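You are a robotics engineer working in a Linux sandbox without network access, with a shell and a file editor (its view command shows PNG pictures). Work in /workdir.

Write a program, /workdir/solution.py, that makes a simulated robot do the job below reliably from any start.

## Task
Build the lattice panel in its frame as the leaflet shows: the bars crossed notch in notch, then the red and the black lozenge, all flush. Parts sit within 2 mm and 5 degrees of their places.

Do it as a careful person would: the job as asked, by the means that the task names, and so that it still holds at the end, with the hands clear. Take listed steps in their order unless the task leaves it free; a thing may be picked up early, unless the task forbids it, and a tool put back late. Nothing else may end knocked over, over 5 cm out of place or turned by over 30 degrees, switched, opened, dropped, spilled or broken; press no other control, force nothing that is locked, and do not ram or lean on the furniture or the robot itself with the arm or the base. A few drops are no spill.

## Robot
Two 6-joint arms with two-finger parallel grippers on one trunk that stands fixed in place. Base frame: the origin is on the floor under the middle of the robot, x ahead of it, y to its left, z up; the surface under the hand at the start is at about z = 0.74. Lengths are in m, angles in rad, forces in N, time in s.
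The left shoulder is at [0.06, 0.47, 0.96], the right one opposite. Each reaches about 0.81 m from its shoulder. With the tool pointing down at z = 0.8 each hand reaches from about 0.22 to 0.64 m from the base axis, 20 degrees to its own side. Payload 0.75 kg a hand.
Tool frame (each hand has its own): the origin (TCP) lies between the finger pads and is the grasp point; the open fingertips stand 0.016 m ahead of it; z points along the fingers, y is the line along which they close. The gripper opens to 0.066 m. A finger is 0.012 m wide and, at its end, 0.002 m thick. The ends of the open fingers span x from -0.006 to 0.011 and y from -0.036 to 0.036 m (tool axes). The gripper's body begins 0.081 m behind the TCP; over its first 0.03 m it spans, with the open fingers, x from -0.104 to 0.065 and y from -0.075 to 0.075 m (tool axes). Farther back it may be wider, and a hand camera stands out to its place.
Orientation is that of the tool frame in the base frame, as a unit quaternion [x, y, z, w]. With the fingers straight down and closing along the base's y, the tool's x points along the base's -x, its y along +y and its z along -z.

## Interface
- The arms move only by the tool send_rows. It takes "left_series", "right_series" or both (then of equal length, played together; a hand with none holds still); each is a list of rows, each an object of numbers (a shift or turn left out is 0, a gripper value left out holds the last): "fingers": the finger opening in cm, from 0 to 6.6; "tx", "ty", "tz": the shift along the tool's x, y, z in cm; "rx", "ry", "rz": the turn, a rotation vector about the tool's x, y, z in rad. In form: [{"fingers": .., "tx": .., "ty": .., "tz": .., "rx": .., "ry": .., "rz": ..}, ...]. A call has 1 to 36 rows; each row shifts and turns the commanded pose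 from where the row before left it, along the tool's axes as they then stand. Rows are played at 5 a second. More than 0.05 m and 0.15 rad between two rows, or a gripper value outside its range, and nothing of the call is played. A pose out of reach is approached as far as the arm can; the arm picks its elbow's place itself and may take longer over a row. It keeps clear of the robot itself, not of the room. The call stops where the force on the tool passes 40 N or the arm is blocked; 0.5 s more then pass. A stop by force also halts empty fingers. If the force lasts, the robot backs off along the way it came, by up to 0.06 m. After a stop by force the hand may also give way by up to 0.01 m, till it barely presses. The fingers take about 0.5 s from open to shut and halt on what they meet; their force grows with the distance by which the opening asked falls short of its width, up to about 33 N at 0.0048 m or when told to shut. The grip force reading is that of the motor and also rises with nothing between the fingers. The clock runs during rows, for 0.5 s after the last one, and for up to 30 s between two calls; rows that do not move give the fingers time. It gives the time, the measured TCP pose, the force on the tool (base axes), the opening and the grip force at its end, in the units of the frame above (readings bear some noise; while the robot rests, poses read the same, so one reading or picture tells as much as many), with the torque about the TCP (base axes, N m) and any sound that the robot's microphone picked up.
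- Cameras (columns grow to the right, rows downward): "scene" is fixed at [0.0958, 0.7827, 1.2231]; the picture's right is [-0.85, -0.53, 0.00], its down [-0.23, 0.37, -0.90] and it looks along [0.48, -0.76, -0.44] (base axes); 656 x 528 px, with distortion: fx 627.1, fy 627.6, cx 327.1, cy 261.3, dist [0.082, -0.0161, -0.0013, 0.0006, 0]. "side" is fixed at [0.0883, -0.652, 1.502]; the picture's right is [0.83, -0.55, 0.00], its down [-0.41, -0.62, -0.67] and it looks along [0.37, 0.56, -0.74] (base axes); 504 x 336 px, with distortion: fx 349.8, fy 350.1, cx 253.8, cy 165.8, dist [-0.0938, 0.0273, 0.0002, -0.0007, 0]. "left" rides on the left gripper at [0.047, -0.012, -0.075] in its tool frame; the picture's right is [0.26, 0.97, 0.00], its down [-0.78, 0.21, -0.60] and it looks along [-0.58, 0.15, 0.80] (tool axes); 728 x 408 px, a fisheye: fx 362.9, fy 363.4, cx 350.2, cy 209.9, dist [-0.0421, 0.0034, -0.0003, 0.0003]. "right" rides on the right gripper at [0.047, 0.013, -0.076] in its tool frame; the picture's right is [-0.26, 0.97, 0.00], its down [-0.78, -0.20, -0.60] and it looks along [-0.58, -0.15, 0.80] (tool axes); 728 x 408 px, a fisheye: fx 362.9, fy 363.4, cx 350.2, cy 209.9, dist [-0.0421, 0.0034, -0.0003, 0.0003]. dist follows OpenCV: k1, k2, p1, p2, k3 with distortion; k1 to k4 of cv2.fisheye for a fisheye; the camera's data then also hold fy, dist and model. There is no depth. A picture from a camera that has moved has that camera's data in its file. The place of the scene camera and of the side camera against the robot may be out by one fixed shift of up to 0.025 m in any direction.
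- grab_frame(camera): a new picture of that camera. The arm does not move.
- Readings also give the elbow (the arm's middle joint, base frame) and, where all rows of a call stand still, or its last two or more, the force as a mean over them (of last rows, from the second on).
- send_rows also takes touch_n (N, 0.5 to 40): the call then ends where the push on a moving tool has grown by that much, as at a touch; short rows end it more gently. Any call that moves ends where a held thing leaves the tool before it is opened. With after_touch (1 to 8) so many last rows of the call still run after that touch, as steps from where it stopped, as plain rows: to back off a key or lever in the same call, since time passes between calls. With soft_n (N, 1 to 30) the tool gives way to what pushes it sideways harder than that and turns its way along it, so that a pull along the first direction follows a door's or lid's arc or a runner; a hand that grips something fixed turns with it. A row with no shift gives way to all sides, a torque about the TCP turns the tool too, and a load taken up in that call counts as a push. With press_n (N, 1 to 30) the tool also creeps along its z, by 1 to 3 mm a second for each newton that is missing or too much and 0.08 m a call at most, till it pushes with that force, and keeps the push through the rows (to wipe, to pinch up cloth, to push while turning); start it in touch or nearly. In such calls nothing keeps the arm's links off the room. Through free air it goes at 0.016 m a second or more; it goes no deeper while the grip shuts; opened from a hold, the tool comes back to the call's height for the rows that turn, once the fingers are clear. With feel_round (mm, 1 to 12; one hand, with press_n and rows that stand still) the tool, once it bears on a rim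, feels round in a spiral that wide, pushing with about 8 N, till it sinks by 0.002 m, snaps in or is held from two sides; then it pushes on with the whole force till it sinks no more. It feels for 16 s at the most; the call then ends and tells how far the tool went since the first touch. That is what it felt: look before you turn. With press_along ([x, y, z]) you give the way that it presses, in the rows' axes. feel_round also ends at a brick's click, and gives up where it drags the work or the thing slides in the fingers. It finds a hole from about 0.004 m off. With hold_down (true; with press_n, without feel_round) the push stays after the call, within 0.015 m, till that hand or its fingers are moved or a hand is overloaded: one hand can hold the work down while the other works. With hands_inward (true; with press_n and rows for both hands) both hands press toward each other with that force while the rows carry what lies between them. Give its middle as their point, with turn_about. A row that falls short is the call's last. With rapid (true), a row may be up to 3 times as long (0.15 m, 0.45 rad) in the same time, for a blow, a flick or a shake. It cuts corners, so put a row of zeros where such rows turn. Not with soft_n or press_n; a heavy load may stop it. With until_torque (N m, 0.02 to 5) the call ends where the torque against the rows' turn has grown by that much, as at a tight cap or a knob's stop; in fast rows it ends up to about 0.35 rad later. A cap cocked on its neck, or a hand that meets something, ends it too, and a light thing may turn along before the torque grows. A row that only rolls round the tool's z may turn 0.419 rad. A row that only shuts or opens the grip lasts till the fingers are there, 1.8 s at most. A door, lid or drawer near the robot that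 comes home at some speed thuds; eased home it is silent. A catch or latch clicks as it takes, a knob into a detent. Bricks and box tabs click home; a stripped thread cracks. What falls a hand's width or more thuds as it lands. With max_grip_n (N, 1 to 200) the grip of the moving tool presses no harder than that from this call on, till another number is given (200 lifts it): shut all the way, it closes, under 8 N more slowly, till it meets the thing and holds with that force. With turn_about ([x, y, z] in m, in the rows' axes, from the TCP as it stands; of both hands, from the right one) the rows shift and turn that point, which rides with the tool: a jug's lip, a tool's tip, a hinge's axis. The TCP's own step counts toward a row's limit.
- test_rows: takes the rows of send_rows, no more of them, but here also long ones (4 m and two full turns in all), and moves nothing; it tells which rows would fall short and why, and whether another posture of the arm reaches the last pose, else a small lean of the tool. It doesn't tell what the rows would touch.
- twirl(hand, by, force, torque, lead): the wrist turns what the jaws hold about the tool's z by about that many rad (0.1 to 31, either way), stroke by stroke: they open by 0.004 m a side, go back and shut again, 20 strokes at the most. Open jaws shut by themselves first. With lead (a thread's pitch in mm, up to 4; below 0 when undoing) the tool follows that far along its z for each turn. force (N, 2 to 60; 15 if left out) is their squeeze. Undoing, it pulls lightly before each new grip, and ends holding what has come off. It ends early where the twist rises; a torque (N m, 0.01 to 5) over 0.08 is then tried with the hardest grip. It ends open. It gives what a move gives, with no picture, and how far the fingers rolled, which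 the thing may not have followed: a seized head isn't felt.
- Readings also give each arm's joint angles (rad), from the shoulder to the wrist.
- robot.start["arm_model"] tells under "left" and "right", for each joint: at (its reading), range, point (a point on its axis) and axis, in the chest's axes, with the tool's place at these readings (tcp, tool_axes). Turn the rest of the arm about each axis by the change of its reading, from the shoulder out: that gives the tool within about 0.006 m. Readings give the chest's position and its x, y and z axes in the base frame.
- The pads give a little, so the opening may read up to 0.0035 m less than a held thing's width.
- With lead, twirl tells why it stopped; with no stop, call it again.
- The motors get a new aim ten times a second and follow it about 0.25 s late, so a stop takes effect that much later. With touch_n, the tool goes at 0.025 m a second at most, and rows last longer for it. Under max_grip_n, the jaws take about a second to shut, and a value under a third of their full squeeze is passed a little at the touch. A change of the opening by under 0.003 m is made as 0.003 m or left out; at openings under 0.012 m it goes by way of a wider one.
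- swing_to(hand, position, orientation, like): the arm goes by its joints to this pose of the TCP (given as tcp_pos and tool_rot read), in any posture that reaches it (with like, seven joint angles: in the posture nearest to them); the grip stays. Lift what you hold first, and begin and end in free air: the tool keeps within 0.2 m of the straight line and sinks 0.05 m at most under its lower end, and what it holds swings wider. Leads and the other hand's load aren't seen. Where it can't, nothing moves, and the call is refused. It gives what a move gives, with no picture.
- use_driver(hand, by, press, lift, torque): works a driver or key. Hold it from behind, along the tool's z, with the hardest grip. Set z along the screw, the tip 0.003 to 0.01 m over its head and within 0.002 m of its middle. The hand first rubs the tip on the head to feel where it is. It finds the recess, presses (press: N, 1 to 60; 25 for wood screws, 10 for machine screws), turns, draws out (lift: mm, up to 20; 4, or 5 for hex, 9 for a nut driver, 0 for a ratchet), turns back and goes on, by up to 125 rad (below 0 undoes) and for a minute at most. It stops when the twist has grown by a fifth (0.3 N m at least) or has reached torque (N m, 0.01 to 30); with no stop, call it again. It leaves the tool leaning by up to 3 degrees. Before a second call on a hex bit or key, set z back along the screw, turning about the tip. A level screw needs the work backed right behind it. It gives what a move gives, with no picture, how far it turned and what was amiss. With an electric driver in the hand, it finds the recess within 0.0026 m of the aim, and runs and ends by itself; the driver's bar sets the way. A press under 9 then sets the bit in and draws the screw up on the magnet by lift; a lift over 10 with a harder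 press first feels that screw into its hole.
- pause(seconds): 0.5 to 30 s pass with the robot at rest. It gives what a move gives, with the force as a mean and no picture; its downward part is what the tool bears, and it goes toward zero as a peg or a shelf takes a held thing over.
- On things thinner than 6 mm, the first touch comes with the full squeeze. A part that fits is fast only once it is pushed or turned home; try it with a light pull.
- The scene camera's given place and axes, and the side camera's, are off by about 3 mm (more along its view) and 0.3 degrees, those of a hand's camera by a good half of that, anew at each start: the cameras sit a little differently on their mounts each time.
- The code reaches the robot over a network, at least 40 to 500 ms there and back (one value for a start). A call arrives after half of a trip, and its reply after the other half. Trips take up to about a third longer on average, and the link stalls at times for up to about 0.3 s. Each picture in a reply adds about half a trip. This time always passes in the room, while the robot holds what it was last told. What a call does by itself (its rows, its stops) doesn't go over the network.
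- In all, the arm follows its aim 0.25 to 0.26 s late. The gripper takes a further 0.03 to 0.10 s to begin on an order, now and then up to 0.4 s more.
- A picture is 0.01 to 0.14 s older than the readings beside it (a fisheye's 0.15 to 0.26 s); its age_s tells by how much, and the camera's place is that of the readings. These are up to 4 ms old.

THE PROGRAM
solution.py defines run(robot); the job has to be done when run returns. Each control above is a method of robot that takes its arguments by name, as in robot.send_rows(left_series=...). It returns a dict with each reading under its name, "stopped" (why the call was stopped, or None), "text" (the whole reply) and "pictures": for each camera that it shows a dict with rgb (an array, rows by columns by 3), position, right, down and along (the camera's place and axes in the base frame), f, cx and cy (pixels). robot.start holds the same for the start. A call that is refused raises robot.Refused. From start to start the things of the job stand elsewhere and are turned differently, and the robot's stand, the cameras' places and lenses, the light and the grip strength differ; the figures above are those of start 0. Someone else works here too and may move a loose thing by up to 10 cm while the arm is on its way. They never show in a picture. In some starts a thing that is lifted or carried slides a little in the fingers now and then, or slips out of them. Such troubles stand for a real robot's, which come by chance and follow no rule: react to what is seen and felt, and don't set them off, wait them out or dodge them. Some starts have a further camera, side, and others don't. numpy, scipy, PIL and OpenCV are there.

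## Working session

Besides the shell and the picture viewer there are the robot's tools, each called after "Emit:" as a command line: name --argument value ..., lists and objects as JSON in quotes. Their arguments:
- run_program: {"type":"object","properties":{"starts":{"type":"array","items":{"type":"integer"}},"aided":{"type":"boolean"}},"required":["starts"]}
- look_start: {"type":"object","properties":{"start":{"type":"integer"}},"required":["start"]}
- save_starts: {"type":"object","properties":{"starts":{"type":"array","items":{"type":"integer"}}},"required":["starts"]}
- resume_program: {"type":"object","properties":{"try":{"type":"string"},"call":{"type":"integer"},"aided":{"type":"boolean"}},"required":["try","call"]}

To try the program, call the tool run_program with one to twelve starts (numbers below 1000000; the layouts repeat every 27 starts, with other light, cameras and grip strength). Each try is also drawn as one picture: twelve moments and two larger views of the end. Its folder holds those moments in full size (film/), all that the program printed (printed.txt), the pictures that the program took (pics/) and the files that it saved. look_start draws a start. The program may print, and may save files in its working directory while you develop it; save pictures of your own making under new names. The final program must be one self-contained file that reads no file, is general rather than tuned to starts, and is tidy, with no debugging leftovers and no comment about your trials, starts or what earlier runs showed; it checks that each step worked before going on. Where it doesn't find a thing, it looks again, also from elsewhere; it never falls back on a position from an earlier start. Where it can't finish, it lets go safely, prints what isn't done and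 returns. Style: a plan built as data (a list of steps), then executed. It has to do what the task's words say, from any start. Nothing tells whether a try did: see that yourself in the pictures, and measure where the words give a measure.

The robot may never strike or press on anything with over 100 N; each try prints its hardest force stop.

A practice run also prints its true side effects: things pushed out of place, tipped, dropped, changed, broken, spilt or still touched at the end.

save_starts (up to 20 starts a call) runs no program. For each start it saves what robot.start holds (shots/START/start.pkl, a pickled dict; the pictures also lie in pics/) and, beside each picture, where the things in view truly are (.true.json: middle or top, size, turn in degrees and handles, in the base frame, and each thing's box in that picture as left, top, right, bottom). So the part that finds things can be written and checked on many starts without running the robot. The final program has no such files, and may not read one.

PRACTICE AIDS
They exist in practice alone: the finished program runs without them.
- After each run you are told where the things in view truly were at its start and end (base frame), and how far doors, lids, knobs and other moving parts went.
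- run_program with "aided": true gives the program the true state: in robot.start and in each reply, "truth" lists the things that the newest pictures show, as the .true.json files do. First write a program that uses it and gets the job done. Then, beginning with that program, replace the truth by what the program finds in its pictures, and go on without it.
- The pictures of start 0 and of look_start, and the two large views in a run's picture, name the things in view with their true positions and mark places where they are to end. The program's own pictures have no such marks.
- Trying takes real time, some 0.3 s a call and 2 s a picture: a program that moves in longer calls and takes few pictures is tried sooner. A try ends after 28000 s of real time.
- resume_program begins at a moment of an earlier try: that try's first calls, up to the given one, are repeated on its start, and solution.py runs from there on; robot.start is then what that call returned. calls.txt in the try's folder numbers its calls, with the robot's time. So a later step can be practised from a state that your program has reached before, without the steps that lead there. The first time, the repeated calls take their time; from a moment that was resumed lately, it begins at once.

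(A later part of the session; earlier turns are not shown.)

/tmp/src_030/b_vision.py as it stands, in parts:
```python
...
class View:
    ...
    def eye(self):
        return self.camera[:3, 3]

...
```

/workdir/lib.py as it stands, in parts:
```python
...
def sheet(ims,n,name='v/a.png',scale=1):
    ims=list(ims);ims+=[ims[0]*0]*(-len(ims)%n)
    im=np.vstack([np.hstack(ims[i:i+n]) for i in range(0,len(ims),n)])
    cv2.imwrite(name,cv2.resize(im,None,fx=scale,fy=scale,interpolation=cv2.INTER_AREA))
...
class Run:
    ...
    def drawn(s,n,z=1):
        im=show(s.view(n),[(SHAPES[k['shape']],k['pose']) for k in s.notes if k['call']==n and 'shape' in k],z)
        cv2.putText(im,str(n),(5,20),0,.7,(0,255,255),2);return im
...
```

Emit:
run_program --starts '[243,244,245,246,247,248,249,250,251,252,253,254]' --aided true

```text
start 243: the program ran to its end; ended at 1036 s after 465 calls; force stops 0; side effects: none; picture: runs/032_start243/film.png
truly, at the start (base frame, m): lattice frame middle [0.483, 0.0, 0.752], turned -88.0 degrees; notched lattice bar middle [0.458, 0.359, 0.756], turned -4.0 degrees; notched lattice bar middle [0.456, 0.325, 0.756], turned -4.0 degrees; notched lattice bar middle [0.454, 0.291, 0.756], turned -4.0 degrees; notched lattice bar middle [0.451, 0.257, 0.756], turned -4.0 degrees; notched lattice bar middle [0.565, 0.425, 0.75], turned 179.0 degrees; notched lattice bar middle [0.447, 0.189, 0.756], turned -4.0 degrees; red lacquered slat middle [0.361, -0.271, 0.749], turned -69.0 degrees; red lacquered slat middle [0.673, -0.252, 0.749], turned -112.0 degrees; red lacquered slat middle [0.562, -0.283, 0.755], turned 0.0 degrees; red lacquered slat middle [0.562, -0.385, 0.755], turned 0.0 degrees;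 black lacquered slat middle [0.368, -0.424, 0.749], turned -74.0 degrees; black lacquered slat middle [0.458, -0.283, 0.755], turned 0.0 degrees; black lacquered slat middle [0.376, -0.194, 0.749], turned 34.0 degrees; black lacquered slat middle [0.443, -0.435, 0.749], turned 145.0 degrees; black lacquered slat middle [0.624, -0.163, 0.749], turned 180.0 degrees
truly, at the end (base frame, m): 
The panel is built.
real 1839 cpu 61 calls 465

start 244: the program ran to its end; ended at 1143 s after 526 calls; force stops 0; side effects: none; picture: runs/032_start244/film.png
truly, at the start (base frame, m): lattice frame middle [0.601, 0.101, 0.752], turned -82.0 degrees; notched lattice bar middle [0.547, 0.488, 0.756], turned -3.0 degrees; notched lattice bar middle [0.545, 0.454, 0.756], turned -3.0 degrees; notched lattice bar middle [0.544, 0.42, 0.756], turned -3.0 degrees; notched lattice bar middle [0.542, 0.386, 0.756], turned -3.0 degrees; notched lattice bar middle [0.541, 0.352, 0.756], turned -3.0 degrees; notched lattice bar middle [0.539, 0.318, 0.756], turned -3.0 degrees; red lacquered slat middle [0.396, 0.161, 0.749], turned -109.0 degrees; red lacquered slat middle [0.508, -0.251, 0.755], turned 0.0 degrees; red lacquered slat middle [0.644, -0.403, 0.749], turned -46.0 degrees; red lacquered slat middle [0.612, -0.285, 0.755], turned 0.0 degrees; black lacquered slat middle [0.697, -0.146, 0.749], turned 63.0 degrees; black lacquered slat middle [0.493, -0.362, 0.749], turned 124.0 degrees; black lacquered slat middle [0.418, -0.185, 0.749], turned 7.0 degrees; black lacquered slat middle [0.418, -0.275, 0.749], turned -103.0 degrees; black lacquered slat middle [0.401, -0.067, 0.749], turned 85.0 degrees
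truly, at the end (base frame, m): lattice frame middle [0.576, 0.085, 0.752], turned -83.0 degrees; notched lattice bar middle [0.583, 0.028, 0.754], turned 7.0 degrees; notched lattice bar middle [0.57, 0.143, 0.754], turned 7.0 degrees; notched lattice bar middle [0.576, 0.085, 0.754], turned 7.0 degrees; notched lattice bar middle [0.634, 0.092, 0.754], turned -83.0 degrees; notched lattice bar middle [0.576, 0.085, 0.754], turned -83.0 degrees; notched lattice bar middle [0.518, 0.079, 0.754], turned -83.0 degrees; red lacquered slat middle [0.602, 0.118, 0.753], turned 142.0 degrees; red lacquered slat middle [0.544, 0.111, 0.753], turned 51.0 degrees; red lacquered slat middle [0.551, 0.053, 0.753], turned 142.0 degrees; red lacquered slat middle [0.608, 0.06, 0.753], turned 51.0 degrees; black lacquered slat middle [0.486, 0.104, 0.753], turned 51.0 degrees; black lacquered slat middle [0.557, -0.004, 0.753], turned 142.0 degrees; black lacquered slat middle [0.595, 0.176, 0.753], turned 142.0 degrees; black lacquered slat middle [0.493, 0.046, 0.753], turned 142.0 degrees; black lacquered slat middle [0.659, 0.124, 0.753], turned -38.0 degrees
The panel is built.
real 2117 cpu 55 calls 526

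start 245: the program ran to its end; ended at 971 s after 521 calls; force stops 0; side effects: none; picture: runs/032_start245/film.png
truly, at the start (base frame, m): lattice frame middle [0.526, -0.038, 0.752], turned -87.0 degrees; notched lattice bar middle [0.46, 0.315, 0.756], turned 0.0 degrees; notched lattice bar middle [0.46, 0.281, 0.756], turned 0.0 degrees; notched lattice bar middle [0.46, 0.247, 0.756], turned 0.0 degrees; notched lattice bar middle [0.535, 0.436, 0.75], turned -39.0 degrees; notched lattice bar middle [0.46, 0.179, 0.756], turned 0.0 degrees; notched lattice bar middle [0.46, 0.145, 0.756], turned 0.0 degrees; red lacquered slat middle [0.313, -0.514, 0.749], turned -23.0 degrees; red lacquered slat middle [0.585, -0.203, 0.749], turned -3.0 degrees; red lacquered slat middle [0.512, -0.333, 0.755], turned 0.0 degrees; red lacquered slat middle [0.337, -0.185, 0.749], turned -154.0 degrees; black lacquered slat middle [0.408, -0.265, 0.755], turned 0.0 degrees; black lacquered slat middle [0.293, -0.417, 0.749], turned 132.0 degrees; black lacquered slat middle [0.425, -0.534, 0.749], turned 117.0 degrees; black lacquered slat middle [0.689, -0.351, 0.749], turned 144.0 degrees; black lacquered slat middle [0.626, -0.282, 0.749], turned -144.0 degrees
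truly, at the end (base frame, m): 
The panel is built.
real 1829 cpu 61 calls 521

start 246: the program ran to its end; ended at 970 s after 496 calls; force stops 0; side effects: none; picture: runs/032_start246/film.png
truly, at the start (base frame, m): lattice frame middle [0.491, 0.094, 0.752], turned -89.0 degrees; notched lattice bar middle [0.434, 0.455, 0.756], turned 2.0 degrees; notched lattice bar middle [0.435, 0.421, 0.756], turned 2.0 degrees; notched lattice bar middle [0.436, 0.387, 0.756], turned 2.0 degrees; notched lattice bar middle [0.437, 0.353, 0.756], turned 2.0 degrees; notched lattice bar middle [0.438, 0.319, 0.756], turned 2.0 degrees; notched lattice bar middle [0.439, 0.285, 0.756], turned 2.0 degrees; red lacquered slat middle [0.3, -0.276, 0.749], turned 84.0 degrees; red lacquered slat middle [0.637, -0.317, 0.749], turned 178.0 degrees; red lacquered slat middle [0.512, -0.183, 0.755], turned 0.0 degrees; red lacquered slat middle [0.707, -0.211, 0.749], turned -48.0 degrees; black lacquered slat middle [0.523, -0.384, 0.749], turned -45.0 degrees; black lacquered slat middle [0.308, -0.157, 0.749], turned -71.0 degrees; black lacquered slat middle [0.573, -0.064, 0.749], turned 172.0 degrees; black lacquered slat middle [0.408, -0.285, 0.755], turned 0.0 degrees; black lacquered slat middle [0.512, -0.115, 0.755], turned 0.0 degrees
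truly, at the end (base frame, m): 
The panel is built.
real 1801 cpu 55 calls 496

start 247: the program ran to its end; ended at 840 s after 457 calls; force stops 0; side effects: none; picture: runs/032_start247/film.png
truly, at the start (base frame, m): lattice frame middle [0.475, -0.01, 0.752], turned -90.0 degrees; notched lattice bar middle [0.414, 0.379, 0.756], turned 4.0 degrees; notched lattice bar middle [0.416, 0.345, 0.756], turned 4.0 degrees; notched lattice bar middle [0.418, 0.311, 0.756], turned 4.0 degrees; notched lattice bar middle [0.47, 0.465, 0.75], turned -16.0 degrees; notched lattice bar middle [0.423, 0.244, 0.756], turned 4.0 degrees; notched lattice bar middle [0.425, 0.21, 0.756], turned 4.0 degrees; red lacquered slat middle [0.369, -0.179, 0.749], turned -13.0 degrees; red lacquered slat middle [0.408, -0.351, 0.755], turned 0.0 degrees; red lacquered slat middle [0.624, -0.196, 0.749], turned 162.0 degrees; red lacquered slat middle [0.602, -0.298, 0.749], turned -136.0 degrees; black lacquered slat middle [0.414, -0.474, 0.749], turned -51.0 degrees; black lacquered slat middle [0.408, -0.283, 0.755], turned 0.0 degrees; black lacquered slat middle [0.408, -0.317, 0.755], turned 0.0 degrees; black lacquered slat middle [0.642, -0.464, 0.749], turned 43.0 degrees; black lacquered slat middle [0.657, -0.277, 0.749], turned 79.0 degrees
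truly, at the end (base frame, m): lattice frame middle [0.47, -0.008, 0.752], turned -89.0 degrees; notched lattice bar middle [0.471, -0.066, 0.754], turned -179.0 degrees; notched lattice bar middle [0.469, 0.05, 0.754], turned 1.0 degrees; notched lattice bar middle [0.47, -0.008, 0.754], turned 1.0 degrees; notched lattice bar middle [0.412, -0.009, 0.754], turned -89.0 degrees; notched lattice bar middle [0.47, -0.008, 0.754], turned -89.0 degrees; notched lattice bar middle [0.528, -0.007, 0.754], turned -89.0 degrees; red lacquered slat middle [0.441, 0.02, 0.753], turned 45.0 degrees; red lacquered slat middle [0.441, -0.037, 0.753], turned -44.0 degrees; red lacquered slat middle [0.499, -0.037, 0.753], turned -134.0 degrees; red lacquered slat middle [0.499, 0.021, 0.753], turned -44.0 degrees; black lacquered slat middle [0.556, 0.022, 0.753], turned 136.0 degrees; black lacquered slat middle [0.5, -0.094, 0.753], turned 45.0 degrees; black lacquered slat middle [0.383, 0.021, 0.753], turned 45.0 degrees; black lacquered slat middle [0.498, 0.079, 0.753], turned 136.0 degrees; black lacquered slat middle [0.557, -0.036, 0.753], turned 46.0 degrees
The panel is built.
real 1579 cpu 57 calls 457

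start 248: the program ran to its end; ended at 931 s after 538 calls; force stops 0; side effects: none; picture: runs/032_start248/film.png
truly, at the start (base frame, m): lattice frame middle [0.489, 0.154, 0.752], turned -94.0 degrees; notched lattice bar middle [0.46, 0.534, 0.756], turned 21.0 degrees; notched lattice bar middle [0.472, 0.503, 0.756], turned 21.0 degrees; notched lattice bar middle [0.485, 0.471, 0.756], turned 21.0 degrees; notched lattice bar middle [0.497, 0.439, 0.756], turned 21.0 degrees; notched lattice bar middle [0.509, 0.407, 0.756], turned 21.0 degrees; notched lattice bar middle [0.521, 0.376, 0.756], turned 21.0 degrees; red lacquered slat middle [0.573, -0.2, 0.749], turned 91.0 degrees; red lacquered slat middle [0.319, -0.217, 0.749], turned 31.0 degrees; red lacquered slat middle [0.339, -0.301, 0.749], turned 133.0 degrees; red lacquered slat middle [0.515, -0.339, 0.749], turned -169.0 degrees; black lacquered slat middle [0.408, -0.065, 0.755], turned 0.0 degrees; black lacquered slat middle [0.6, -0.053, 0.749], turned 140.0 degrees; black lacquered slat middle [0.311, -0.041, 0.749], turned -90.0 degrees; black lacquered slat middle [0.442, -0.372, 0.749], turned 125.0 degrees; black lacquered slat middle [0.474, -0.012, 0.749], turned -178.0 degrees
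truly, at the end (base frame, m): 
The panel is built.
real 1749 cpu 61 calls 538

start 249: the program ran to its end; ended at 805 s after 436 calls; force stops 0; side effects: none; picture: runs/032_start249/film.png
truly, at the start (base frame, m): 
truly, at the end (base frame, m): 
The panel is built.
real 1530 cpu 53 calls 436

start 250: the program ran to its end; ended at 926 s after 495 calls; force stops 0; side effects: none; picture: runs/032_start250/film.png
truly, at the start (base frame, m): lattice frame middle [0.487, 0.007, 0.752], turned -90.0 degrees; notched lattice bar middle [0.415, 0.366, 0.756], turned -10.0 degrees; notched lattice bar middle [0.409, 0.332, 0.756], turned -10.0 degrees; notched lattice bar middle [0.404, 0.299, 0.756], turned -10.0 degrees; notched lattice bar middle [0.398, 0.265, 0.756], turned -10.0 degrees; notched lattice bar middle [0.392, 0.232, 0.756], turned -10.0 degrees; notched lattice bar middle [0.387, 0.198, 0.756], turned -10.0 degrees; red lacquered slat middle [0.301, -0.354, 0.749], turned 106.0 degrees; red lacquered slat middle [0.656, -0.175, 0.749], turned -89.0 degrees; red lacquered slat middle [0.512, -0.283, 0.755], turned 0.0 degrees; red lacquered slat middle [0.512, -0.385, 0.755], turned 0.0 degrees; black lacquered slat middle [0.473, -0.485, 0.749], turned 127.0 degrees; black lacquered slat middle [0.291, -0.136, 0.749], turned -60.0 degrees; black lacquered slat middle [0.303, -0.251, 0.749], turned 25.0 degrees; black lacquered slat middle [0.377, -0.455, 0.749], turned 140.0 degrees; black lacquered slat middle [0.617, -0.4, 0.749], turned -44.0 degrees
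truly, at the end (base frame, m): lattice frame middle [0.477, 0.013, 0.752], turned -89.0 degrees; notched lattice bar middle [0.476, 0.071, 0.754], turned 1.0 degrees; notched lattice bar middle [0.478, -0.045, 0.754], turned -179.0 degrees; notched lattice bar middle [0.477, 0.013, 0.754], turned 1.0 degrees; notched lattice bar middle [0.419, 0.012, 0.754], turned -89.0 degrees; notched lattice bar middle [0.477, 0.013, 0.754], turned -89.0 degrees; notched lattice bar middle [0.535, 0.013, 0.754], turned -89.0 degrees; red lacquered slat middle [0.507, -0.016, 0.753], turned -134.0 degrees; red lacquered slat middle [0.448, 0.042, 0.753], turned -134.0 degrees; red lacquered slat middle [0.448, -0.017, 0.753], turned -44.0 degrees; red lacquered slat middle [0.505, 0.042, 0.753], turned 136.0 degrees; black lacquered slat middle [0.449, -0.074, 0.753], turned 135.0 degrees; black lacquered slat middle [0.564, -0.015, 0.753], turned -134.0 degrees; black lacquered slat middle [0.391, -0.017, 0.753], turned -44.0 degrees; black lacquered slat middle [0.507, -0.073, 0.753], turned -134.0 degrees; black lacquered slat middle [0.505, 0.1, 0.753], turned 136.0 degrees
The panel is built.
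real 1791 cpu 53 calls 495

start 251: the program ran to its end; ended at 887 s after 480 calls; force stops 0; side effects: none; picture: runs/032_start251/film.png
truly, at the start (base frame, m): lattice frame middle [0.534, 0.041, 0.752], turned -92.0 degrees; notched lattice bar middle [0.434, 0.41, 0.756], turned 4.0 degrees; notched lattice bar middle [0.437, 0.376, 0.756], turned 4.0 degrees; notched lattice bar middle [0.439, 0.342, 0.756], turned 4.0 degrees; notched lattice bar middle [0.411, 0.525, 0.75], turned 172.0 degrees; notched lattice bar middle [0.336, 0.067, 0.75], turned 74.0 degrees; notched lattice bar middle [0.445, 0.24, 0.756], turned 4.0 degrees; red lacquered slat middle [0.655, -0.272, 0.749], turned -106.0 degrees; red lacquered slat middle [0.408, -0.301, 0.755], turned 0.0 degrees; red lacquered slat middle [0.592, -0.386, 0.749], turned -173.0 degrees; red lacquered slat middle [0.512, -0.335, 0.755], turned 0.0 degrees; black lacquered slat middle [0.316, -0.291, 0.749], turned -51.0 degrees; black lacquered slat middle [0.408, -0.233, 0.755], turned 0.0 degrees; black lacquered slat middle [0.457, -0.474, 0.749], turned -151.0 degrees; black lacquered slat middle [0.311, -0.43, 0.749], turned 128.0 degrees; black lacquered slat middle [0.614, -0.202, 0.749], turned -153.0 degrees
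truly, at the end (base frame, m): lattice frame middle [0.518, 0.048, 0.752], turned -87.0 degrees; notched lattice bar middle [0.518, 0.048, 0.754], turned 3.0 degrees; notched lattice bar middle [0.515, 0.106, 0.754], turned 3.0 degrees; notched lattice bar middle [0.52, -0.009, 0.754], turned 3.0 degrees; notched lattice bar middle [0.518, 0.048, 0.754], turned 93.0 degrees; notched lattice bar middle [0.46, 0.045, 0.754], turned 93.0 degrees; notched lattice bar middle [0.576, 0.051, 0.754], turned -87.0 degrees; red lacquered slat middle [0.487, 0.076, 0.753], turned -132.0 degrees; red lacquered slat middle [0.548, 0.021, 0.753], turned 48.0 degrees; red lacquered slat middle [0.545, 0.079, 0.753], turned -42.0 degrees; red lacquered slat middle [0.49, 0.018, 0.753], turned -42.0 degrees; black lacquered slat middle [0.493, -0.04, 0.753], turned -42.0 degrees; black lacquered slat middle [0.43, 0.073, 0.753], turned 48.0 degrees; black lacquered slat middle [0.542, 0.137, 0.753], turned -42.0 degrees; black lacquered slat middle [0.432, 0.015, 0.753], turned 138.0 degrees; black lacquered slat middle [0.606, 0.023, 0.753], turned -132.0 degrees
The panel is built.
real 1703 cpu 54 calls 480

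start 252: the program ran to its end; ended at 1193 s after 580 calls; force stops 0; side effects: none; picture: runs/032_start252/film.png
truly, at the start (base frame, m): lattice frame middle [0.5, 0.141, 0.752], turned -80.0 degrees; notched lattice bar middle [0.511, 0.544, 0.756], turned -13.0 degrees; notched lattice bar middle [0.504, 0.511, 0.756], turned -13.0 degrees; notched lattice bar middle [0.497, 0.477, 0.756], turned -13.0 degrees; notched lattice bar middle [0.489, 0.444, 0.756], turned -13.0 degrees; notched lattice bar middle [0.482, 0.411, 0.756], turned -13.0 degrees; notched lattice bar middle [0.474, 0.378, 0.756], turned -13.0 degrees; red lacquered slat middle [0.592, -0.11, 0.749], turned -45.0 degrees; red lacquered slat middle [0.311, -0.185, 0.749], turned -58.0 degrees; red lacquered slat middle [0.512, -0.133, 0.755], turned 0.0 degrees; red lacquered slat middle [0.675, -0.208, 0.749], turned 32.0 degrees; black lacquered slat middle [0.408, -0.065, 0.755], turned 0.0 degrees; black lacquered slat middle [0.385, -0.318, 0.749], turned 10.0 degrees; black lacquered slat middle [0.582, -0.213, 0.749], turned -114.0 degrees; black lacquered slat middle [0.454, -0.329, 0.749], turned -91.0 degrees; black lacquered slat middle [0.353, -0.274, 0.749], turned 178.0 degrees
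truly, at the end (base frame, m): 
The panel is built.
real 2173 cpu 63 calls 580

start 253: the program ran to its end; ended at 941 s after 498 calls; force stops 0; side effects: none; picture: runs/032_start253/film.png
truly, at the start (base frame, m): lattice frame middle [0.465, 0.107, 0.752], turned 95.0 degrees; notched lattice bar middle [0.465, 0.506, 0.756], turned 18.0 degrees; notched lattice bar middle [0.476, 0.474, 0.756], turned 18.0 degrees; notched lattice bar middle [0.486, 0.441, 0.756], turned 18.0 degrees; notched lattice bar middle [0.497, 0.409, 0.756], turned 18.0 degrees; notched lattice bar middle [0.508, 0.377, 0.756], turned 18.0 degrees; notched lattice bar middle [0.518, 0.344, 0.756], turned 18.0 degrees; red lacquered slat middle [0.468, -0.064, 0.749], turned 169.0 degrees; red lacquered slat middle [0.306, -0.199, 0.749], turned 55.0 degrees; red lacquered slat middle [0.512, -0.183, 0.755], turned 0.0 degrees; red lacquered slat middle [0.669, -0.204, 0.749], turned -143.0 degrees; black lacquered slat middle [0.408, -0.115, 0.755], turned 0.0 degrees; black lacquered slat middle [0.408, -0.183, 0.755], turned 0.0 degrees; black lacquered slat middle [0.352, -0.063, 0.749], turned -9.0 degrees; black lacquered slat middle [0.379, -0.354, 0.749], turned 165.0 degrees; black lacquered slat middle [0.579, -0.09, 0.749], turned 157.0 degrees
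truly, at the end (base frame, m): 
The panel is built.
real 1746 cpu 59 calls 498

start 254: the program ran to its end; ended at 825 s after 466 calls; force stops 0; side effects: none; picture: runs/032_start254/film.png
truly, at the start (base frame, m): 
truly, at the end (base frame, m): lattice frame middle [0.443, 0.048, 0.752], turned -178.0 degrees; notched lattice bar middle [0.443, 0.048, 0.754], turned 2.0 degrees; notched lattice bar middle [0.441, 0.106, 0.754], turned 2.0 degrees; notched lattice bar middle [0.445, -0.01, 0.754], turned 2.0 degrees; notched lattice bar middle [0.501, 0.05, 0.754], turned -88.0 degrees; notched lattice bar middle [0.443, 0.048, 0.754], turned -88.0 degrees; notched lattice bar middle [0.385, 0.046, 0.754], turned -88.0 degrees; red lacquered slat middle [0.415, 0.019, 0.753], turned 137.0 degrees; red lacquered slat middle [0.471, 0.078, 0.753], turned 137.0 degrees; red lacquered slat middle [0.413, 0.076, 0.753], turned 47.0 degrees; red lacquered slat middle [0.473, 0.02, 0.753], turned -133.0 degrees; black lacquered slat middle [0.469, 0.136, 0.753], turned 137.0 degrees; black lacquered slat middle [0.531, 0.023, 0.753], turned 47.0 degrees; black lacquered slat middle [0.529, 0.08, 0.753], turned 137.0 degrees; black lacquered slat middle [0.475, -0.037, 0.753], turned 47.0 degrees; black lacquered slat middle [0.357, 0.016, 0.753], turned -43.0 degrees
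The panel is built.
real 1609 cpu 57 calls 466
```

```bash
cd /workdir && cp -r src /tmp/src_032 && ./r dev/ev.py '032_*' && W=200 ./r dev/h1.py '032_*'
```

```text
032_start243 15 seen; oldest 459 of 465 max xy 1.1 z -0.0 yaw 1 tilt 0 frame moved 17 mm 0 deg missing [11, 15, 16]
032_start244 15 seen; oldest 526 of 526 max xy 1.4 z -0.0 yaw 1 tilt 0 frame moved 30 mm -1 deg missing [14, 15, 16]
032_start245 15 seen; oldest 515 of 521 max xy 1.0 z -0.0 yaw 1 tilt 0 frame moved 24 mm -4 deg missing [10, 12, 15]
032_start246 15 seen; oldest 490 of 496 max xy 1.0 z 0.5 yaw 0 tilt 0 frame moved 15 mm -1 deg missing [10, 13, 14]
032_start247 15 seen; oldest 457 of 457 max xy 1.6 z -0.0 yaw 1 tilt 0 frame moved 5 mm 1 deg missing [12, 13, 16]
032_start248 15 seen; oldest 532 of 538 max xy 1.4 z -0.0 yaw 1 tilt 0 frame moved 10 mm 0 deg missing [12, 15, 16]
032_start249 15 seen; oldest 430 of 436 max xy 1.6 z -0.0 yaw 0 tilt 0 frame moved 1 mm 0 deg missing [12, 16, 17]
032_start250 15 seen; oldest 495 of 495 max xy 1.0 z -0.0 yaw 1 tilt 0 frame moved 12 mm 1 deg missing [10, 16, 17]
032_start251 15 seen; oldest 480 of 480 max xy 1.4 z -0.0 yaw 0 tilt 0 frame moved 17 mm 5 deg missing [10, 15, 16]
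032_start252 15 seen; oldest 574 of 580 max xy 1.0 z -0.0 yaw 0 tilt 0 frame moved 11 mm 1 deg missing [10, 13, 15]
032_start253 15 seen; oldest 492 of 498 max xy 2.0 z -0.0 yaw 1 tilt 0 frame moved 18 mm -2 deg missing [11, 13, 14]
032_start254 15 seen; oldest 466 of 466 max xy 1.0 z -0.0 yaw 0 tilt 0 frame moved 51 mm -3 deg missing [12, 16, 17]
032_start243 DRAG 
  56: Pl-12/10 88 h100 I0 h82 26 15 8 7 s1 [67 0.1 -0.1] 
  93: Pl12/0 89 h99 I2 h94 25 14 5 1 s-1 [73 -0.2 -0.2] 
  149: Pl-12/10 91 h100 I5 h93 25 13 11 s8 -1 [67 -0.1 -0.2] 
  386: Pr-1/0 73 h64 I15 h64 25 18 27 17 26 17 26 16 7 6 s5 s3 [79 -0.3 -0.2] 
032_start244 Pl-1/0 77 h95 D h89 Pr-1/0 65 h100 D h100 DRAG 
  88: Pl12/10 89 h98 I0 h82(0,-7|7) 24 14 5 -0 [66 -0.0 -0.2] 
  124: Pl-12/0 84 h93 I2 h83 24 13 6 4 s3 s-2 [73 -0.2 -0.0] 
  272: Pr-1/25 72 h84 I9 h100 24 17 11 s3 -0 [82 -0.5 -0.3] 
  401: Pr-6/35 54 h100 D h89 Pr-6/35 70 h93 I14 h62 24 16 10 s0 -0 [75 0.2 0.6] 
  491: Pr-4/33 75 h76 I17 h88 24 14 6 1 s0 [83 -0.0 0.3] DRAG
032_start245 Pr-1/0 83 h92 D h84 DRAG 
  127: Pl-12/0 93 h100 Drail h90 Pr-12/30 68 Pr-12/35 68 Pr-12/30 78 Pr-12/30 71 Pr-12/35 55 h98 I3 h91 25 13 11 s11 s11 I3 h89(0,-0|3) 24 15 11 s11 s11 I3 h90(0,-0|3) 25 16 11 s11 s11 D h100(0,-0|3) 
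032_start246 Pr1/35 64 h83 D h67 Pl1/0 66 h97 D h92 DRAG 
  269: Pr4/33 77 h94(-3,5|10) I9 h91 24 16 10 s9 s9 I9 h79(-1,-3|-20) 25 19 25 18 26 18 25 18 I9 h79(-0,0|-10) D h82 Pr-1/15 81 h96 I9 h89 26 14 4 -0 [82 0.3 0.5] 
  401: Pr-1/20 78 h86 I14 h86 23 13 8 2 s0 [72 0.1 0.1] 
  421: Pr-1/5 77 h89 I15 h89 28 17 24 16 7 1 s-0 [76 0.0 -0.3] 
032_start247 
  43: Pl-12/35 74 h93 I0 h86 23 15 9 s-2 -1 [63 0.1 0.0] 
  243: Pr6/15 77 h100 I9 h100 24 15 7 2 s-0 [78 -0.0 0.6] 
  263: Pr1/0 73 h97 D h91 Pl1/25 63 h94 I10 h92 23 15 7 2 s-3 [77 0.4 0.6] 
  408: Pr-1/25 39 h33 I16 h74 24 18 23 18 26 18 23 16 7 2 s0 [81 -0.0 -0.0] 
032_start248 DRAG 
  111: Pl-17/0 77 h79 I3 h92 27 14 7 2 s2 s2 [68 -0.3 -0.2] 
032_start249 
  211: Pr-1/15 78 h85 I8 h91 25 14 7 2 s-1 [79 0.6 0.4] 
  230: Pr-1/15 75 h94 I9 h100 26 14 8 3 s-1 [78 -0.7 -0.2] 
032_start250 DRAG 
  75: Pl12/10 90 h92 I1 h92 23 14 9 s5 -0 [66 -0.5 -0.3] 
  95: Pl12/0 90 h100 I2 h98 25 14 8 1 s-1 [70 -0.5 -0.3] 
  114: Pl-12/25 94 h100 I3 h98 23 16 8 1 s-2 [71 0.3 0.0] 
  263: Pr-1/0 63 Pr-1/0 58 h100 D h100 Pl1/20 56 h92 I10 h91 25 14 8 1 [75 0.3 -0.5] 
  371: Pr-1/20 40 h29 I14 h79 24 19 24 18 23 18 23 18 I14 h79 25 18 26 18 24 18 23 18 I14 h89 26 14 6 1 [65 -0.6 0.6] 
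  419: Pr1/0 76 h100 I15 h97 26 16 9 s6 4 s4 s1 [78 0.2 -0.2] 
  459: Pr-1/5 75 h93 I17 h93 27 16 9 s4 4 s4 s2 [73 0.1 0.3] DRAG
032_start251 Pr-12/10 91 h98 D h100 DRAG 
  90: Pl12/0 86 h100 I1 h100 23 15 9 s6 1 [66 -0.0 -0.1] 
  129: Pl-17/10 90 h100 I3 h96 23 15 8 s3 0 [66 -0.4 -0.2] 
  259: Pr-1/25 77 h67 I9 h76 24 17 9 s2 -0 [81 -0.7 0.3] 
  279: Pl1/25 56 h30 I10 h80 24 16 12 s9 s7 6 s5 s5 [64 18.6 1.0] PRESS-14.7 [66 -1.3 0.3] 
  311: Pr-1/0 58 h92 Drail h94 Pl1/5 60 h100 I11 h97 23 15 7 2 s2 s1 [78 0.3 0.4] 
  406: Pr-1/0 75 h97 I15 h100 25 12 4 1 s-1 [77 0.3 0.1] 
  444: Pr-1/10 73 h100 I17 h100 24 16 9 s4 4 s4 s3 [74 0.3 -0.0] DRAG
032_start252 DRAG 
  166: Pr1/0 79 h100 D h100 Pl1/0 73 h97(0,-3|6) I6 h94 23 12 3 -0 [76 0.2 -0.0] 
  402: Pr-1/0 75 h94 D h100 Pl1/0 60 h86 I13 h92 23 16 7 6 s4 s3 [63 0.2 -0.2] 
032_start253 DRAG 
  234: Pr-1/25 75 h92 I8 h96 24 17 24 12 9 s1 -0 [78 0.3 0.4] 
  391: Pr-1/10 78 h100 I15 h97 23 16 9 s3 3 s1 [82 -0.1 -0.1] 
032_start254 DRAG 
  56: Pl-12/5 91 h96 I0 h84 24 15 9 s9 s2 -0 [71 0.3 0.0] 
  204: Pr1/20 77 h93(0,0|3) I7 h18 25 16 11 s4 3 s1 [76 0.3 -0.4] 
  337: Pr1/5 63 h93 I13 h93 26 15 7 2 s-1 [82 -0.3 -0.4] 
  374: Pr-1/0 84 h89 I15 h86 24 17 9 s5 4 s3 s0 [82 0.5 -0.0] 
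  415: Pr-1/35 74 h90(-6,3|-0) D h81 Pr-1/5 57 h71 I17 h86 22 15 5 -1 [73 0.1 0.4] DRAG
```

```bash
cd /workdir && W=900 ./r dev/h1.py '032_start245' -a | sed -n 1,7p; ./r dev/l1.py 032_start245 127 215 2>&1 | grep -v eased | cut -c1-150; cat > dev/tmp.py <<'EOF'
from ev import *
R=Run('032_start245')
sheet([R.drawn(c,1) for c in R.shots if 136<c<172][:8],2,scale=1)
last=None
for c in range(140,215):
    o=R.calls[c-1]['out'];t=[(x['centre'],x['yaw'],x['tilt']) for x in o.get('truth',[]) if ('bar' in x['name'] and x['centre'][2]>.7565) or 'frame' in x['name']]
    if t!=last and c>160: print(c,t)
    last=t
EOF
./r dev/tmp.py | head -30
```

```text
032_start245 Pr-1/0 83 h92 D h84 DRAG 
  70: Pl-12/20 88 h90 I0 h84 26 15 7 -1 [67 -0.3 -0.1] 
  89: Pl12/5 91 h100 I1 h93 23 15 7 1 [71 -0.1 -0.1] 
  108: Pl-12/0 90 h100 I2 h98 26 15 4 0 [75 0.1 -0.0] 
  127: Pl-12/0 93 h100 Drail h90 Pr-12/30 68 Pr-12/35 68 Pr-12/30 78 Pr-12/30 71 Pr-12/35 55 h98 I3 h91 25 13 11 s11 s11 I3 h89(0,-0|3) 24 15 11 s11 s11 I3 h90(0,-0|3) 25 16 11 s11 s11 D h100(0,-0|3) Pr-12/15 92 Pr-12/15 92 h91 I3 h88 25 14 7 0 [71 0.2 -0.1] 
  213: Pl-12/15 91 h100 I4 h93 25 18 24 14 4 -1 [66 0.3 0.3] 
  234: Pl-17/0 92 h100 I5 h91 26 14 5 -0 [68 0.1 0.2] 
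127 0s frame sup 0.81 seen 0.00 [ 0.4  0.   0.4 -0.   0.   0. ]
127 0s slot sup [75. 71. 71.] seen 0.00 ends [ 0.1 -0. ]
127 0s step == fit upper bar 1
127 0s pick left bar (467 312 755|0) tip [-12.  -0.  -6.] lean 0 cost 5.5 open 23
129 0s loose sup 0.93 score 0.00 [ 0.   0.5  0.2  0.2 -0.  -0.3] (2, 2)
131 241s reach [ 0.8  0.1  0.1 -0.1 -0.   0.1]
134 0s held sup 1.00 tries [100. 100.] [ 0.   0.4 -0.3 -0.4  0.  -0.2]
134 0s set_down left(370 88 774|1)
136 0s held sup 0.90 tries [90. 90.] [ 0.   0.4 -0.  -0.3 -0.  -0.2]
141 256s left [-0.6  0.1 -0.6  0.1 -0.2  0.2]
142 257s pick right bar (370 88 774|1) tip [-12.  -0.  -6.] lean 30 cost 1.7 open 18
145 0s loose sup 0.68 score 0.00 [21.2 -0.1  0.1 -0.1  0.2 -0.1] (2, 2)
145 0s pick right bar (391 88 774|1) tip [-12.  -0.  -6.] lean 35 cost 2.5 open 18
147 0s loose sup 0.68 score 0.00 [-11.4  -1.1   0.1  -0.2  -0.3   0.4] (2, 2)
147 0s pick right bar (380 87 774|1) tip [-12.  -0.  -6.] lean 29 cost 1.9 open 18
149 0s loose sup 0.78 score 0.00 [-8.9  1.1 -0.3  0.3  0.1 -0.1] (2, 2)
149 0s pick right bar (371 88 773|1) tip [-12.   0.  -6.] lean 30 cost 1.8 open 18
151 0s loose sup 0.71 score 0.00 [14.9 -0.1  0.3 -0.   0.  -0.3] (2, 2)
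151 0s pick right bar (386 88 774|1) tip [-12.  -0.  -6.] lean 35 cost 2.2 open 18
153 0s loose sup 0.55 score 0.00 [ 1.3 -0.9  0.  -0.1  0.1 -0.4] (2, 2)
155 286s reach [ 1.  -0.8  0.2  0.1  0.1 -0.1]
158 0s held sup 0.98 tries [98. 98.] [ 0.2  0.2 -1.  -0.2  0.6  0.2]
158 0s insert right slot 3 cost 0.2 lean 35
160 0s held sup 0.91 tries [91. 91.] [-0.  -0.  -0.6  0.1  0.1  0.1]
160 0s frame sup 0.77 seen 0.00 [-0.6 -0.5  0.3  0.   0.1  0.3]
161 296s height [ 0.2 -0.1 24.9  0.   0.  -0.3]
162 298s height [ 0.1 -0.  13.1 -0.3  0.1  0.5]
163 300s height [ 1.8  1.  11.4  0.3 -0.4 -0. ]
164 303s stirred {'at': array([ 0.,  0.,  0.,  0.,  0., -0.])}
165 306s stirred {'at': array([ 0.,  0.,  0.,  0.,  0., -0.])}
167 309s insert right slot 3 cost 0.2 lean 35
169 0s held sup 0.89 tries [57. 57.] [ 0.3 -0.2 -0.4  0.2  3.   0. ]
169 0s frame sup 0.76 seen 0.00 [-0.2  0.3  0.5  0.   0.   0. ]
170 314s height [-0.  -0.2 24.3  0.2  0.2 -0.3]
171 316s height [ 1.1  0.2 15.1 -0.1 -0.1 -0.1]
172 318s height [ 2.   0.3 11.   0.  -0.2 -0. ]
173 321s stirred {'at': array([ 0., -0.,  0.,  0.,  0., -0.])}
174 324s stirred {'at': array([ 0., -0.,  0.,  0.,  0., -0.])}
176 327s insert right slot 3 cost 2.7 lean 38
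178 0s held sup 0.90 tries [54. 54.] [ 0.5 -0.2 -0.1  0.2  3.1  0. ]
178 0s frame sup 0.78 seen 0.00 [ 0.  -0.4  0.5  0.   0.1 -0.2]
179 332s height [ 0.3  0.4 24.8  0.1  0.2  0.1]
180 334s height [ 1.2  0.4 15.9  0.2 -0.2 -0.1]
181 336s height [ 1.9  0.6 11.2  0.2 -0.4 -0.1]
182 339s stirred {'at': array([ 0.,  0.,  0.,  0.,  0., -0.])}
183 341s stirred {'at': array([ 0., -0.,  0.,  0.,  0., -0.])}
185 344s set_down right(666 -500 750|45)
187 0s held sup 1.00 tries [62. 62.] [ 0.2 -0.2 -0.3  0.2  3.1  0. ]
192 361s left [-2.7 -1.1 -3.2 -1.2  1.5  1. ]
193 363s pick right bar (664 -502 750|45) tip [-12.  -0.  -6.] lean 15 cost 0.2 open 23
195 0s loose sup 0.92 score 0.00 [-12.9 -13.1  -0.5  -0.1   0.1   0.2] (2, 2)
195 0s pick right bar (651 -515 749|46) tip [-12.   0.  -6.] lean 15 cost 0.3 open 23
197 0s loose sup 0.92 score 0.00 [-0.5  0.1  0.1 -0.  -0.   0.1] (2, 2)
199 373s reach [-0.6  1.4  0.6 -0.2  0.1  0.1]
202 0s held sup 0.91 tries [91. 91.] [ 0.1  0.5 -0.6 -0.4 -0.4 -0.2]
202 0s insert right slot 3 cost 0.0 lean 14
204 0s held sup 0.88 tries [88. 88.] [-0.   0.4 -0.5 -0.2 -0.2 -0.1]
204 0s frame sup 0.77 seen 0.00 [ 1.2  0.2  0.4  0.  -0.  -0. ]
205 385s height [-1.2 -0.8 25.2 -0.2  0.2  0.2]
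206 387s height [-0.  -0.7 14.5  0.5 -0.1 -0.1]
207 389s height [ 0.1 -0.2  6.5  0.2  0.  -0.2]
208 390s height [-0.1  0.1  0.   0.2  0.1  0.1]
213 0s frame sup 0.79 seen 0.00 [ 0.9  0.8  0.4  0.  -0.1 -0.3]
213 0s slot sup [71. 67. 66.] seen 0.00 ends [ 0.2 -0.1]
213 0s step == fit upper bar 2
213 0s pick left bar (466 244 755|0) tip [-12.   0.  -6.] lean 15 cost 0.3 open 23
161 [([0.381, -0.029, 0.752], -88.0, 0), ([0.365, -0.087, 0.781], 2.0, 180)]
162 [([0.381, -0.029, 0.752], -88.0, 0), ([0.365, -0.087, 0.77], 2.0, 178)]
163 [([0.381, -0.029, 0.752], -88.0, 0), ([0.366, -0.086, 0.768], 2.0, 177)]
164 [([0.381, -0.029, 0.752], -88.0, 0), ([0.366, -0.087, 0.768], 2.0, 177)]
165 [([0.381, -0.029, 0.752], -88.0, 0), ([0.367, -0.087, 0.768], 1.0, 177)]
167 [([0.381, -0.029, 0.752], -88.0, 0), ([0.367, -0.088, 0.791], 1.0, 177)]
168 [([0.381, -0.029, 0.752], -88.0, 0), ([0.366, -0.086, 0.827], 2.0, 178)]
170 [([0.381, -0.029, 0.752], -88.0, 0), ([0.365, -0.087, 0.781], 2.0, 179)]
171 [([0.381, -0.029, 0.752], -88.0, 0), ([0.366, -0.086, 0.772], 2.0, 179)]
172 [([0.381, -0.029, 0.752], -88.0, 0), ([0.367, -0.086, 0.768], 2.0, 177)]
173 [([0.381, -0.028, 0.752], -88.0, 0), ([0.367, -0.086, 0.768], 2.0, 177)]
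174 [([0.381, -0.029, 0.752], -88.0, 0), ([0.367, -0.087, 0.768], 1.0, 177)]
176 [([0.381, -0.029, 0.752], -88.0, 0), ([0.367, -0.087, 0.792], 1.0, 177)]
177 [([0.381, -0.029, 0.752], -88.0, 0), ([0.364, -0.087, 0.828], 2.0, 178)]
179 [([0.381, -0.029, 0.752], -88.0, 0), ([0.362, -0.086, 0.781], 2.0, 179)]
180 [([0.381, -0.029, 0.752], -88.0, 0), ([0.364, -0.086, 0.772], 1.0, 179)]
181 [([0.381, -0.028, 0.752], -88.0, 0), ([0.364, -0.086, 0.768], 2.0, 177)]
182 [([0.381, -0.028, 0.752], -88.0, 0), ([0.365, -0.086, 0.768], 2.0, 177)]
183 [([0.381, -0.028, 0.752], -88.0, 0), ([0.364, -0.087, 0.768], 1.0, 177)]
185 [([0.381, -0.028, 0.752], -88.0, 0), ([0.364, -0.087, 0.792], 1.0, 177)]
186 [([0.381, -0.028, 0.752], -88.0, 0), ([0.651, -0.51, 0.829], 46.0, 177)]
188 [([0.381, -0.028, 0.752], -88.0, 0), ([0.651, -0.509, 0.759], 46.0, 179)]
189 [([0.381, -0.028, 0.752], -88.0, 0), ([0.654, -0.509, 0.757], 46.0, 178)]
190 [([0.381, -0.028, 0.752], -88.0, 0)]
201 [([0.381, -0.028, 0.752], -88.0, 0), ([0.647, -0.51, 0.826], 47.0, 179)]
202 [([0.381, -0.028, 0.752], -88.0, 0), ([0.647, -0.51, 0.827], 47.0, 179)]
203 [([0.381, -0.028, 0.752], -88.0, 0), ([0.381, -0.088, 0.823], 2.0, 180)]
205 [([0.381, -0.028, 0.752], -88.0, 0), ([0.381, -0.087, 0.779], 2.0, 179)]
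206 [([0.381, -0.028, 0.752], -88.0, 0), ([0.382, -0.087, 0.768], 2.0, 179)]
207 [([0.381, -0.028, 0.752], -88.0, 0), ([0.382, -0.086, 0.761], 2.0, 180)]
```

View /workdir/v/a.png

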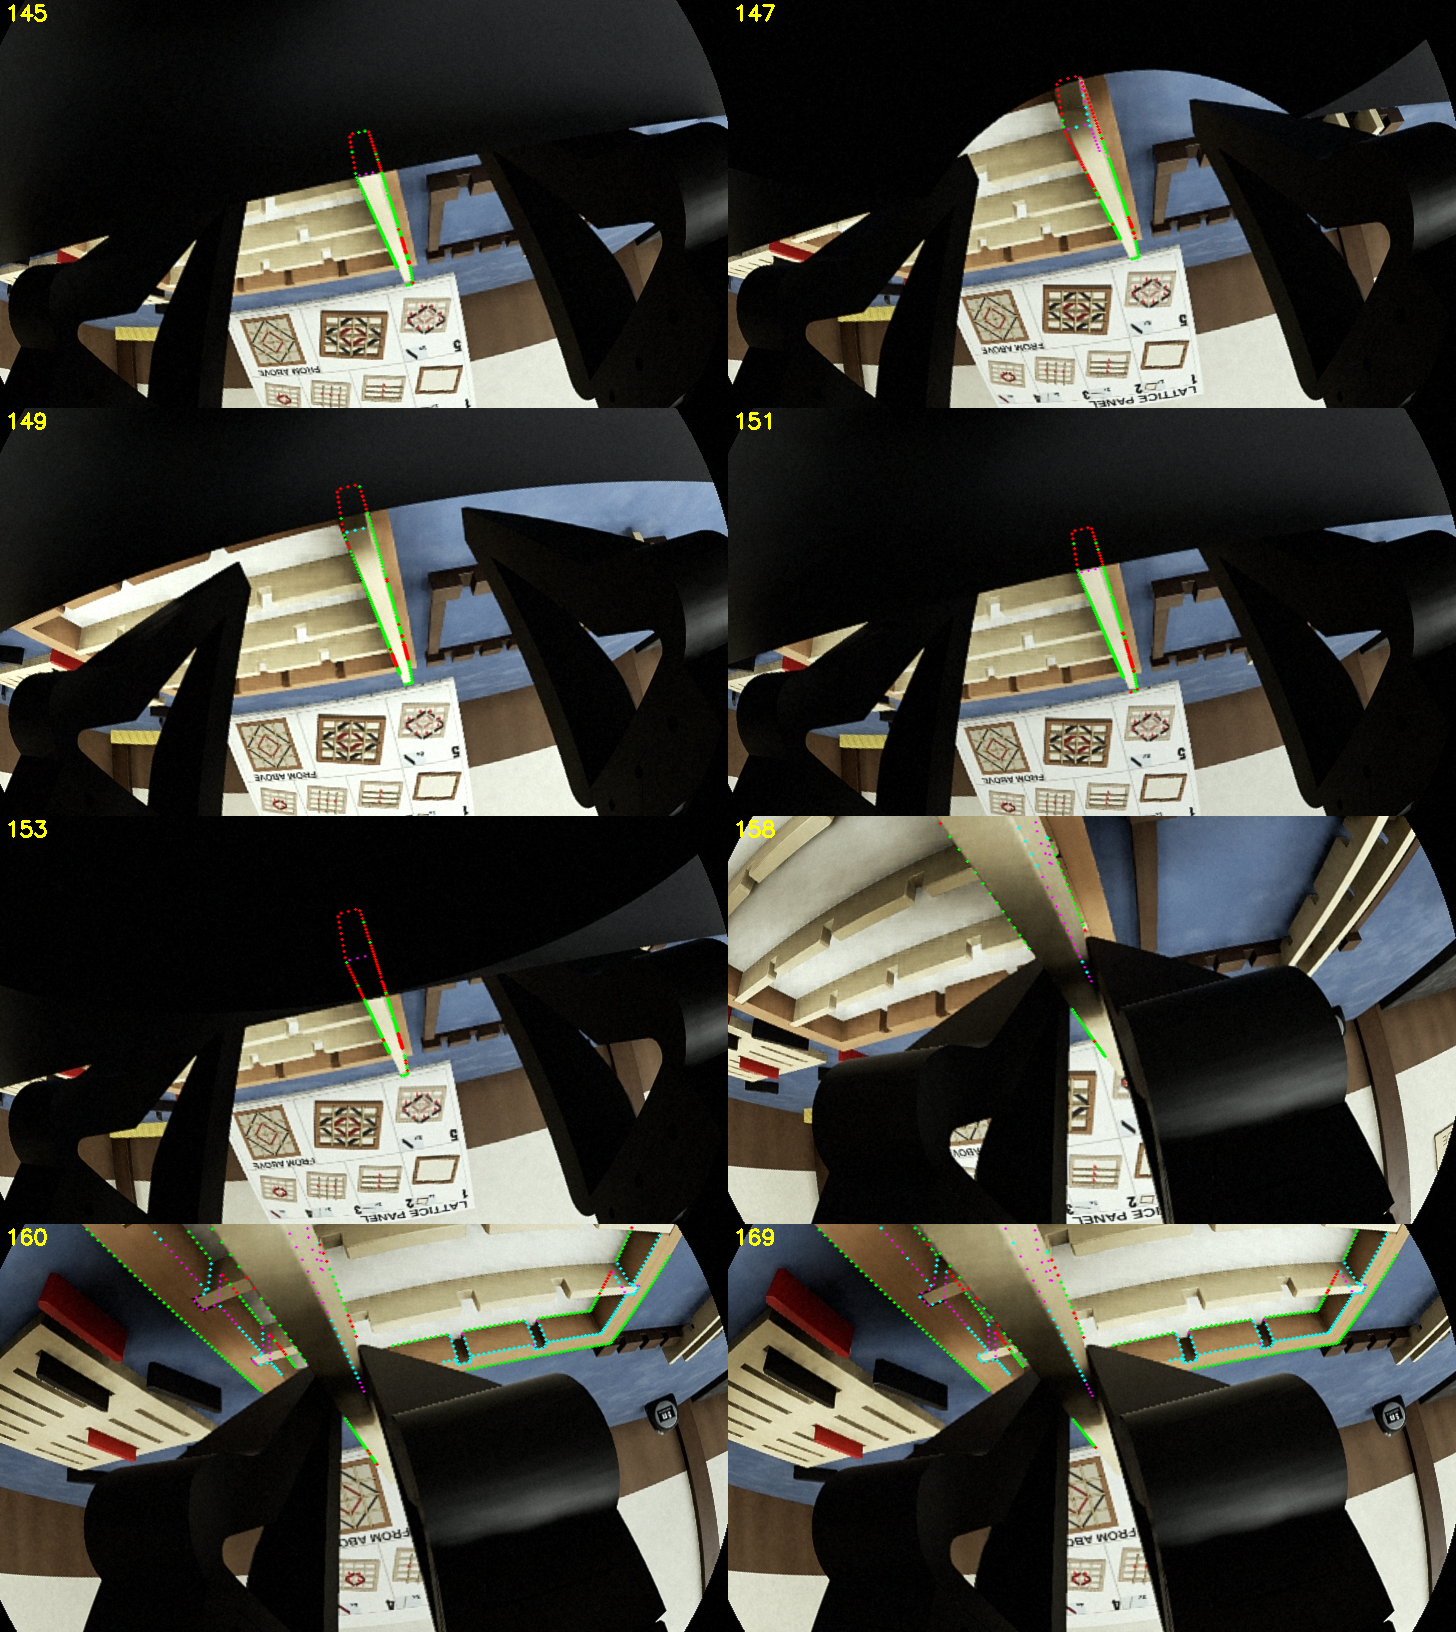

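```bash
cd /workdir && cat > dev/tmp.py <<'EOF'
from ev import *
ims=[]
for d in sorted(glob.glob('runs/03[012]_*')+glob.glob('runs/029_*')):
    R=Run(os.path.basename(d))
    for n in R.notes:
        if n['tag'] in('loose','slot','frame'):
            c=R.calls[n['call']-1]
            if c['name']!='grab_frame': continue
            h=c['args']['camera'];eye=np.array(c['pics'][h]['position'])
            if eye[0]<.19:
                print(d[5:],n['call'],n['tag'],n['shape'],h,(eye*1000).round(),(n['pose'][:3,3]*1000).round(),np.round(n['support'],2),(n['step'][:3]*1000).round() if 'step' in n else '')
                if n['tag']=='loose' and '245' not in d: ims.append(R.drawn(n['call']))
sheet(ims[:12],3,scale=.7)
EOF
./r dev/tmp.py | head -70
```

```text
029_start137 143 loose bar right [162.  82. 854.] [381.  83. 774.] 0.8 [ 1. -0. -0.]
029_start158 165 loose bar right [166.  68. 888.] [372.  59. 774.] 0.79 [ 1. -0. -0.]
030_start169 58 loose bar left [177. 217. 856.] [386. 198. 755.] 0.85 [ 1.  4. -1.]
030_start169 160 loose bar left [181. 322. 844.] [410. 302. 750.] 0.87 [ 7.  3. -6.]
031_start223 58 loose bar left [180. 216. 858.] [387. 197. 755.] 0.86 [ 2.  3. -0.]
032_start245 145 loose bar right [149.  92. 852.] [391.  89. 774.] 0.68 [21. -0.  0.]
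032_start245 147 loose bar right [165.  90. 842.] [380.  88. 774.] 0.68 [-11.  -1.   0.]
032_start245 149 loose bar right [158.  89. 854.] [371.  89. 774.] 0.78 [-9.  1. -0.]
032_start245 151 loose bar right [149.  91. 854.] [386.  89. 774.] 0.71 [15. -0.  0.]
032_start245 153 loose bar right [162.  90. 842.] [387.  88. 774.] 0.55 [ 1. -1.  0.]
032_start250 58 loose bar left [180. 217. 857.] [388. 197. 756.] 0.87 [ 1.  2. -0.]
```

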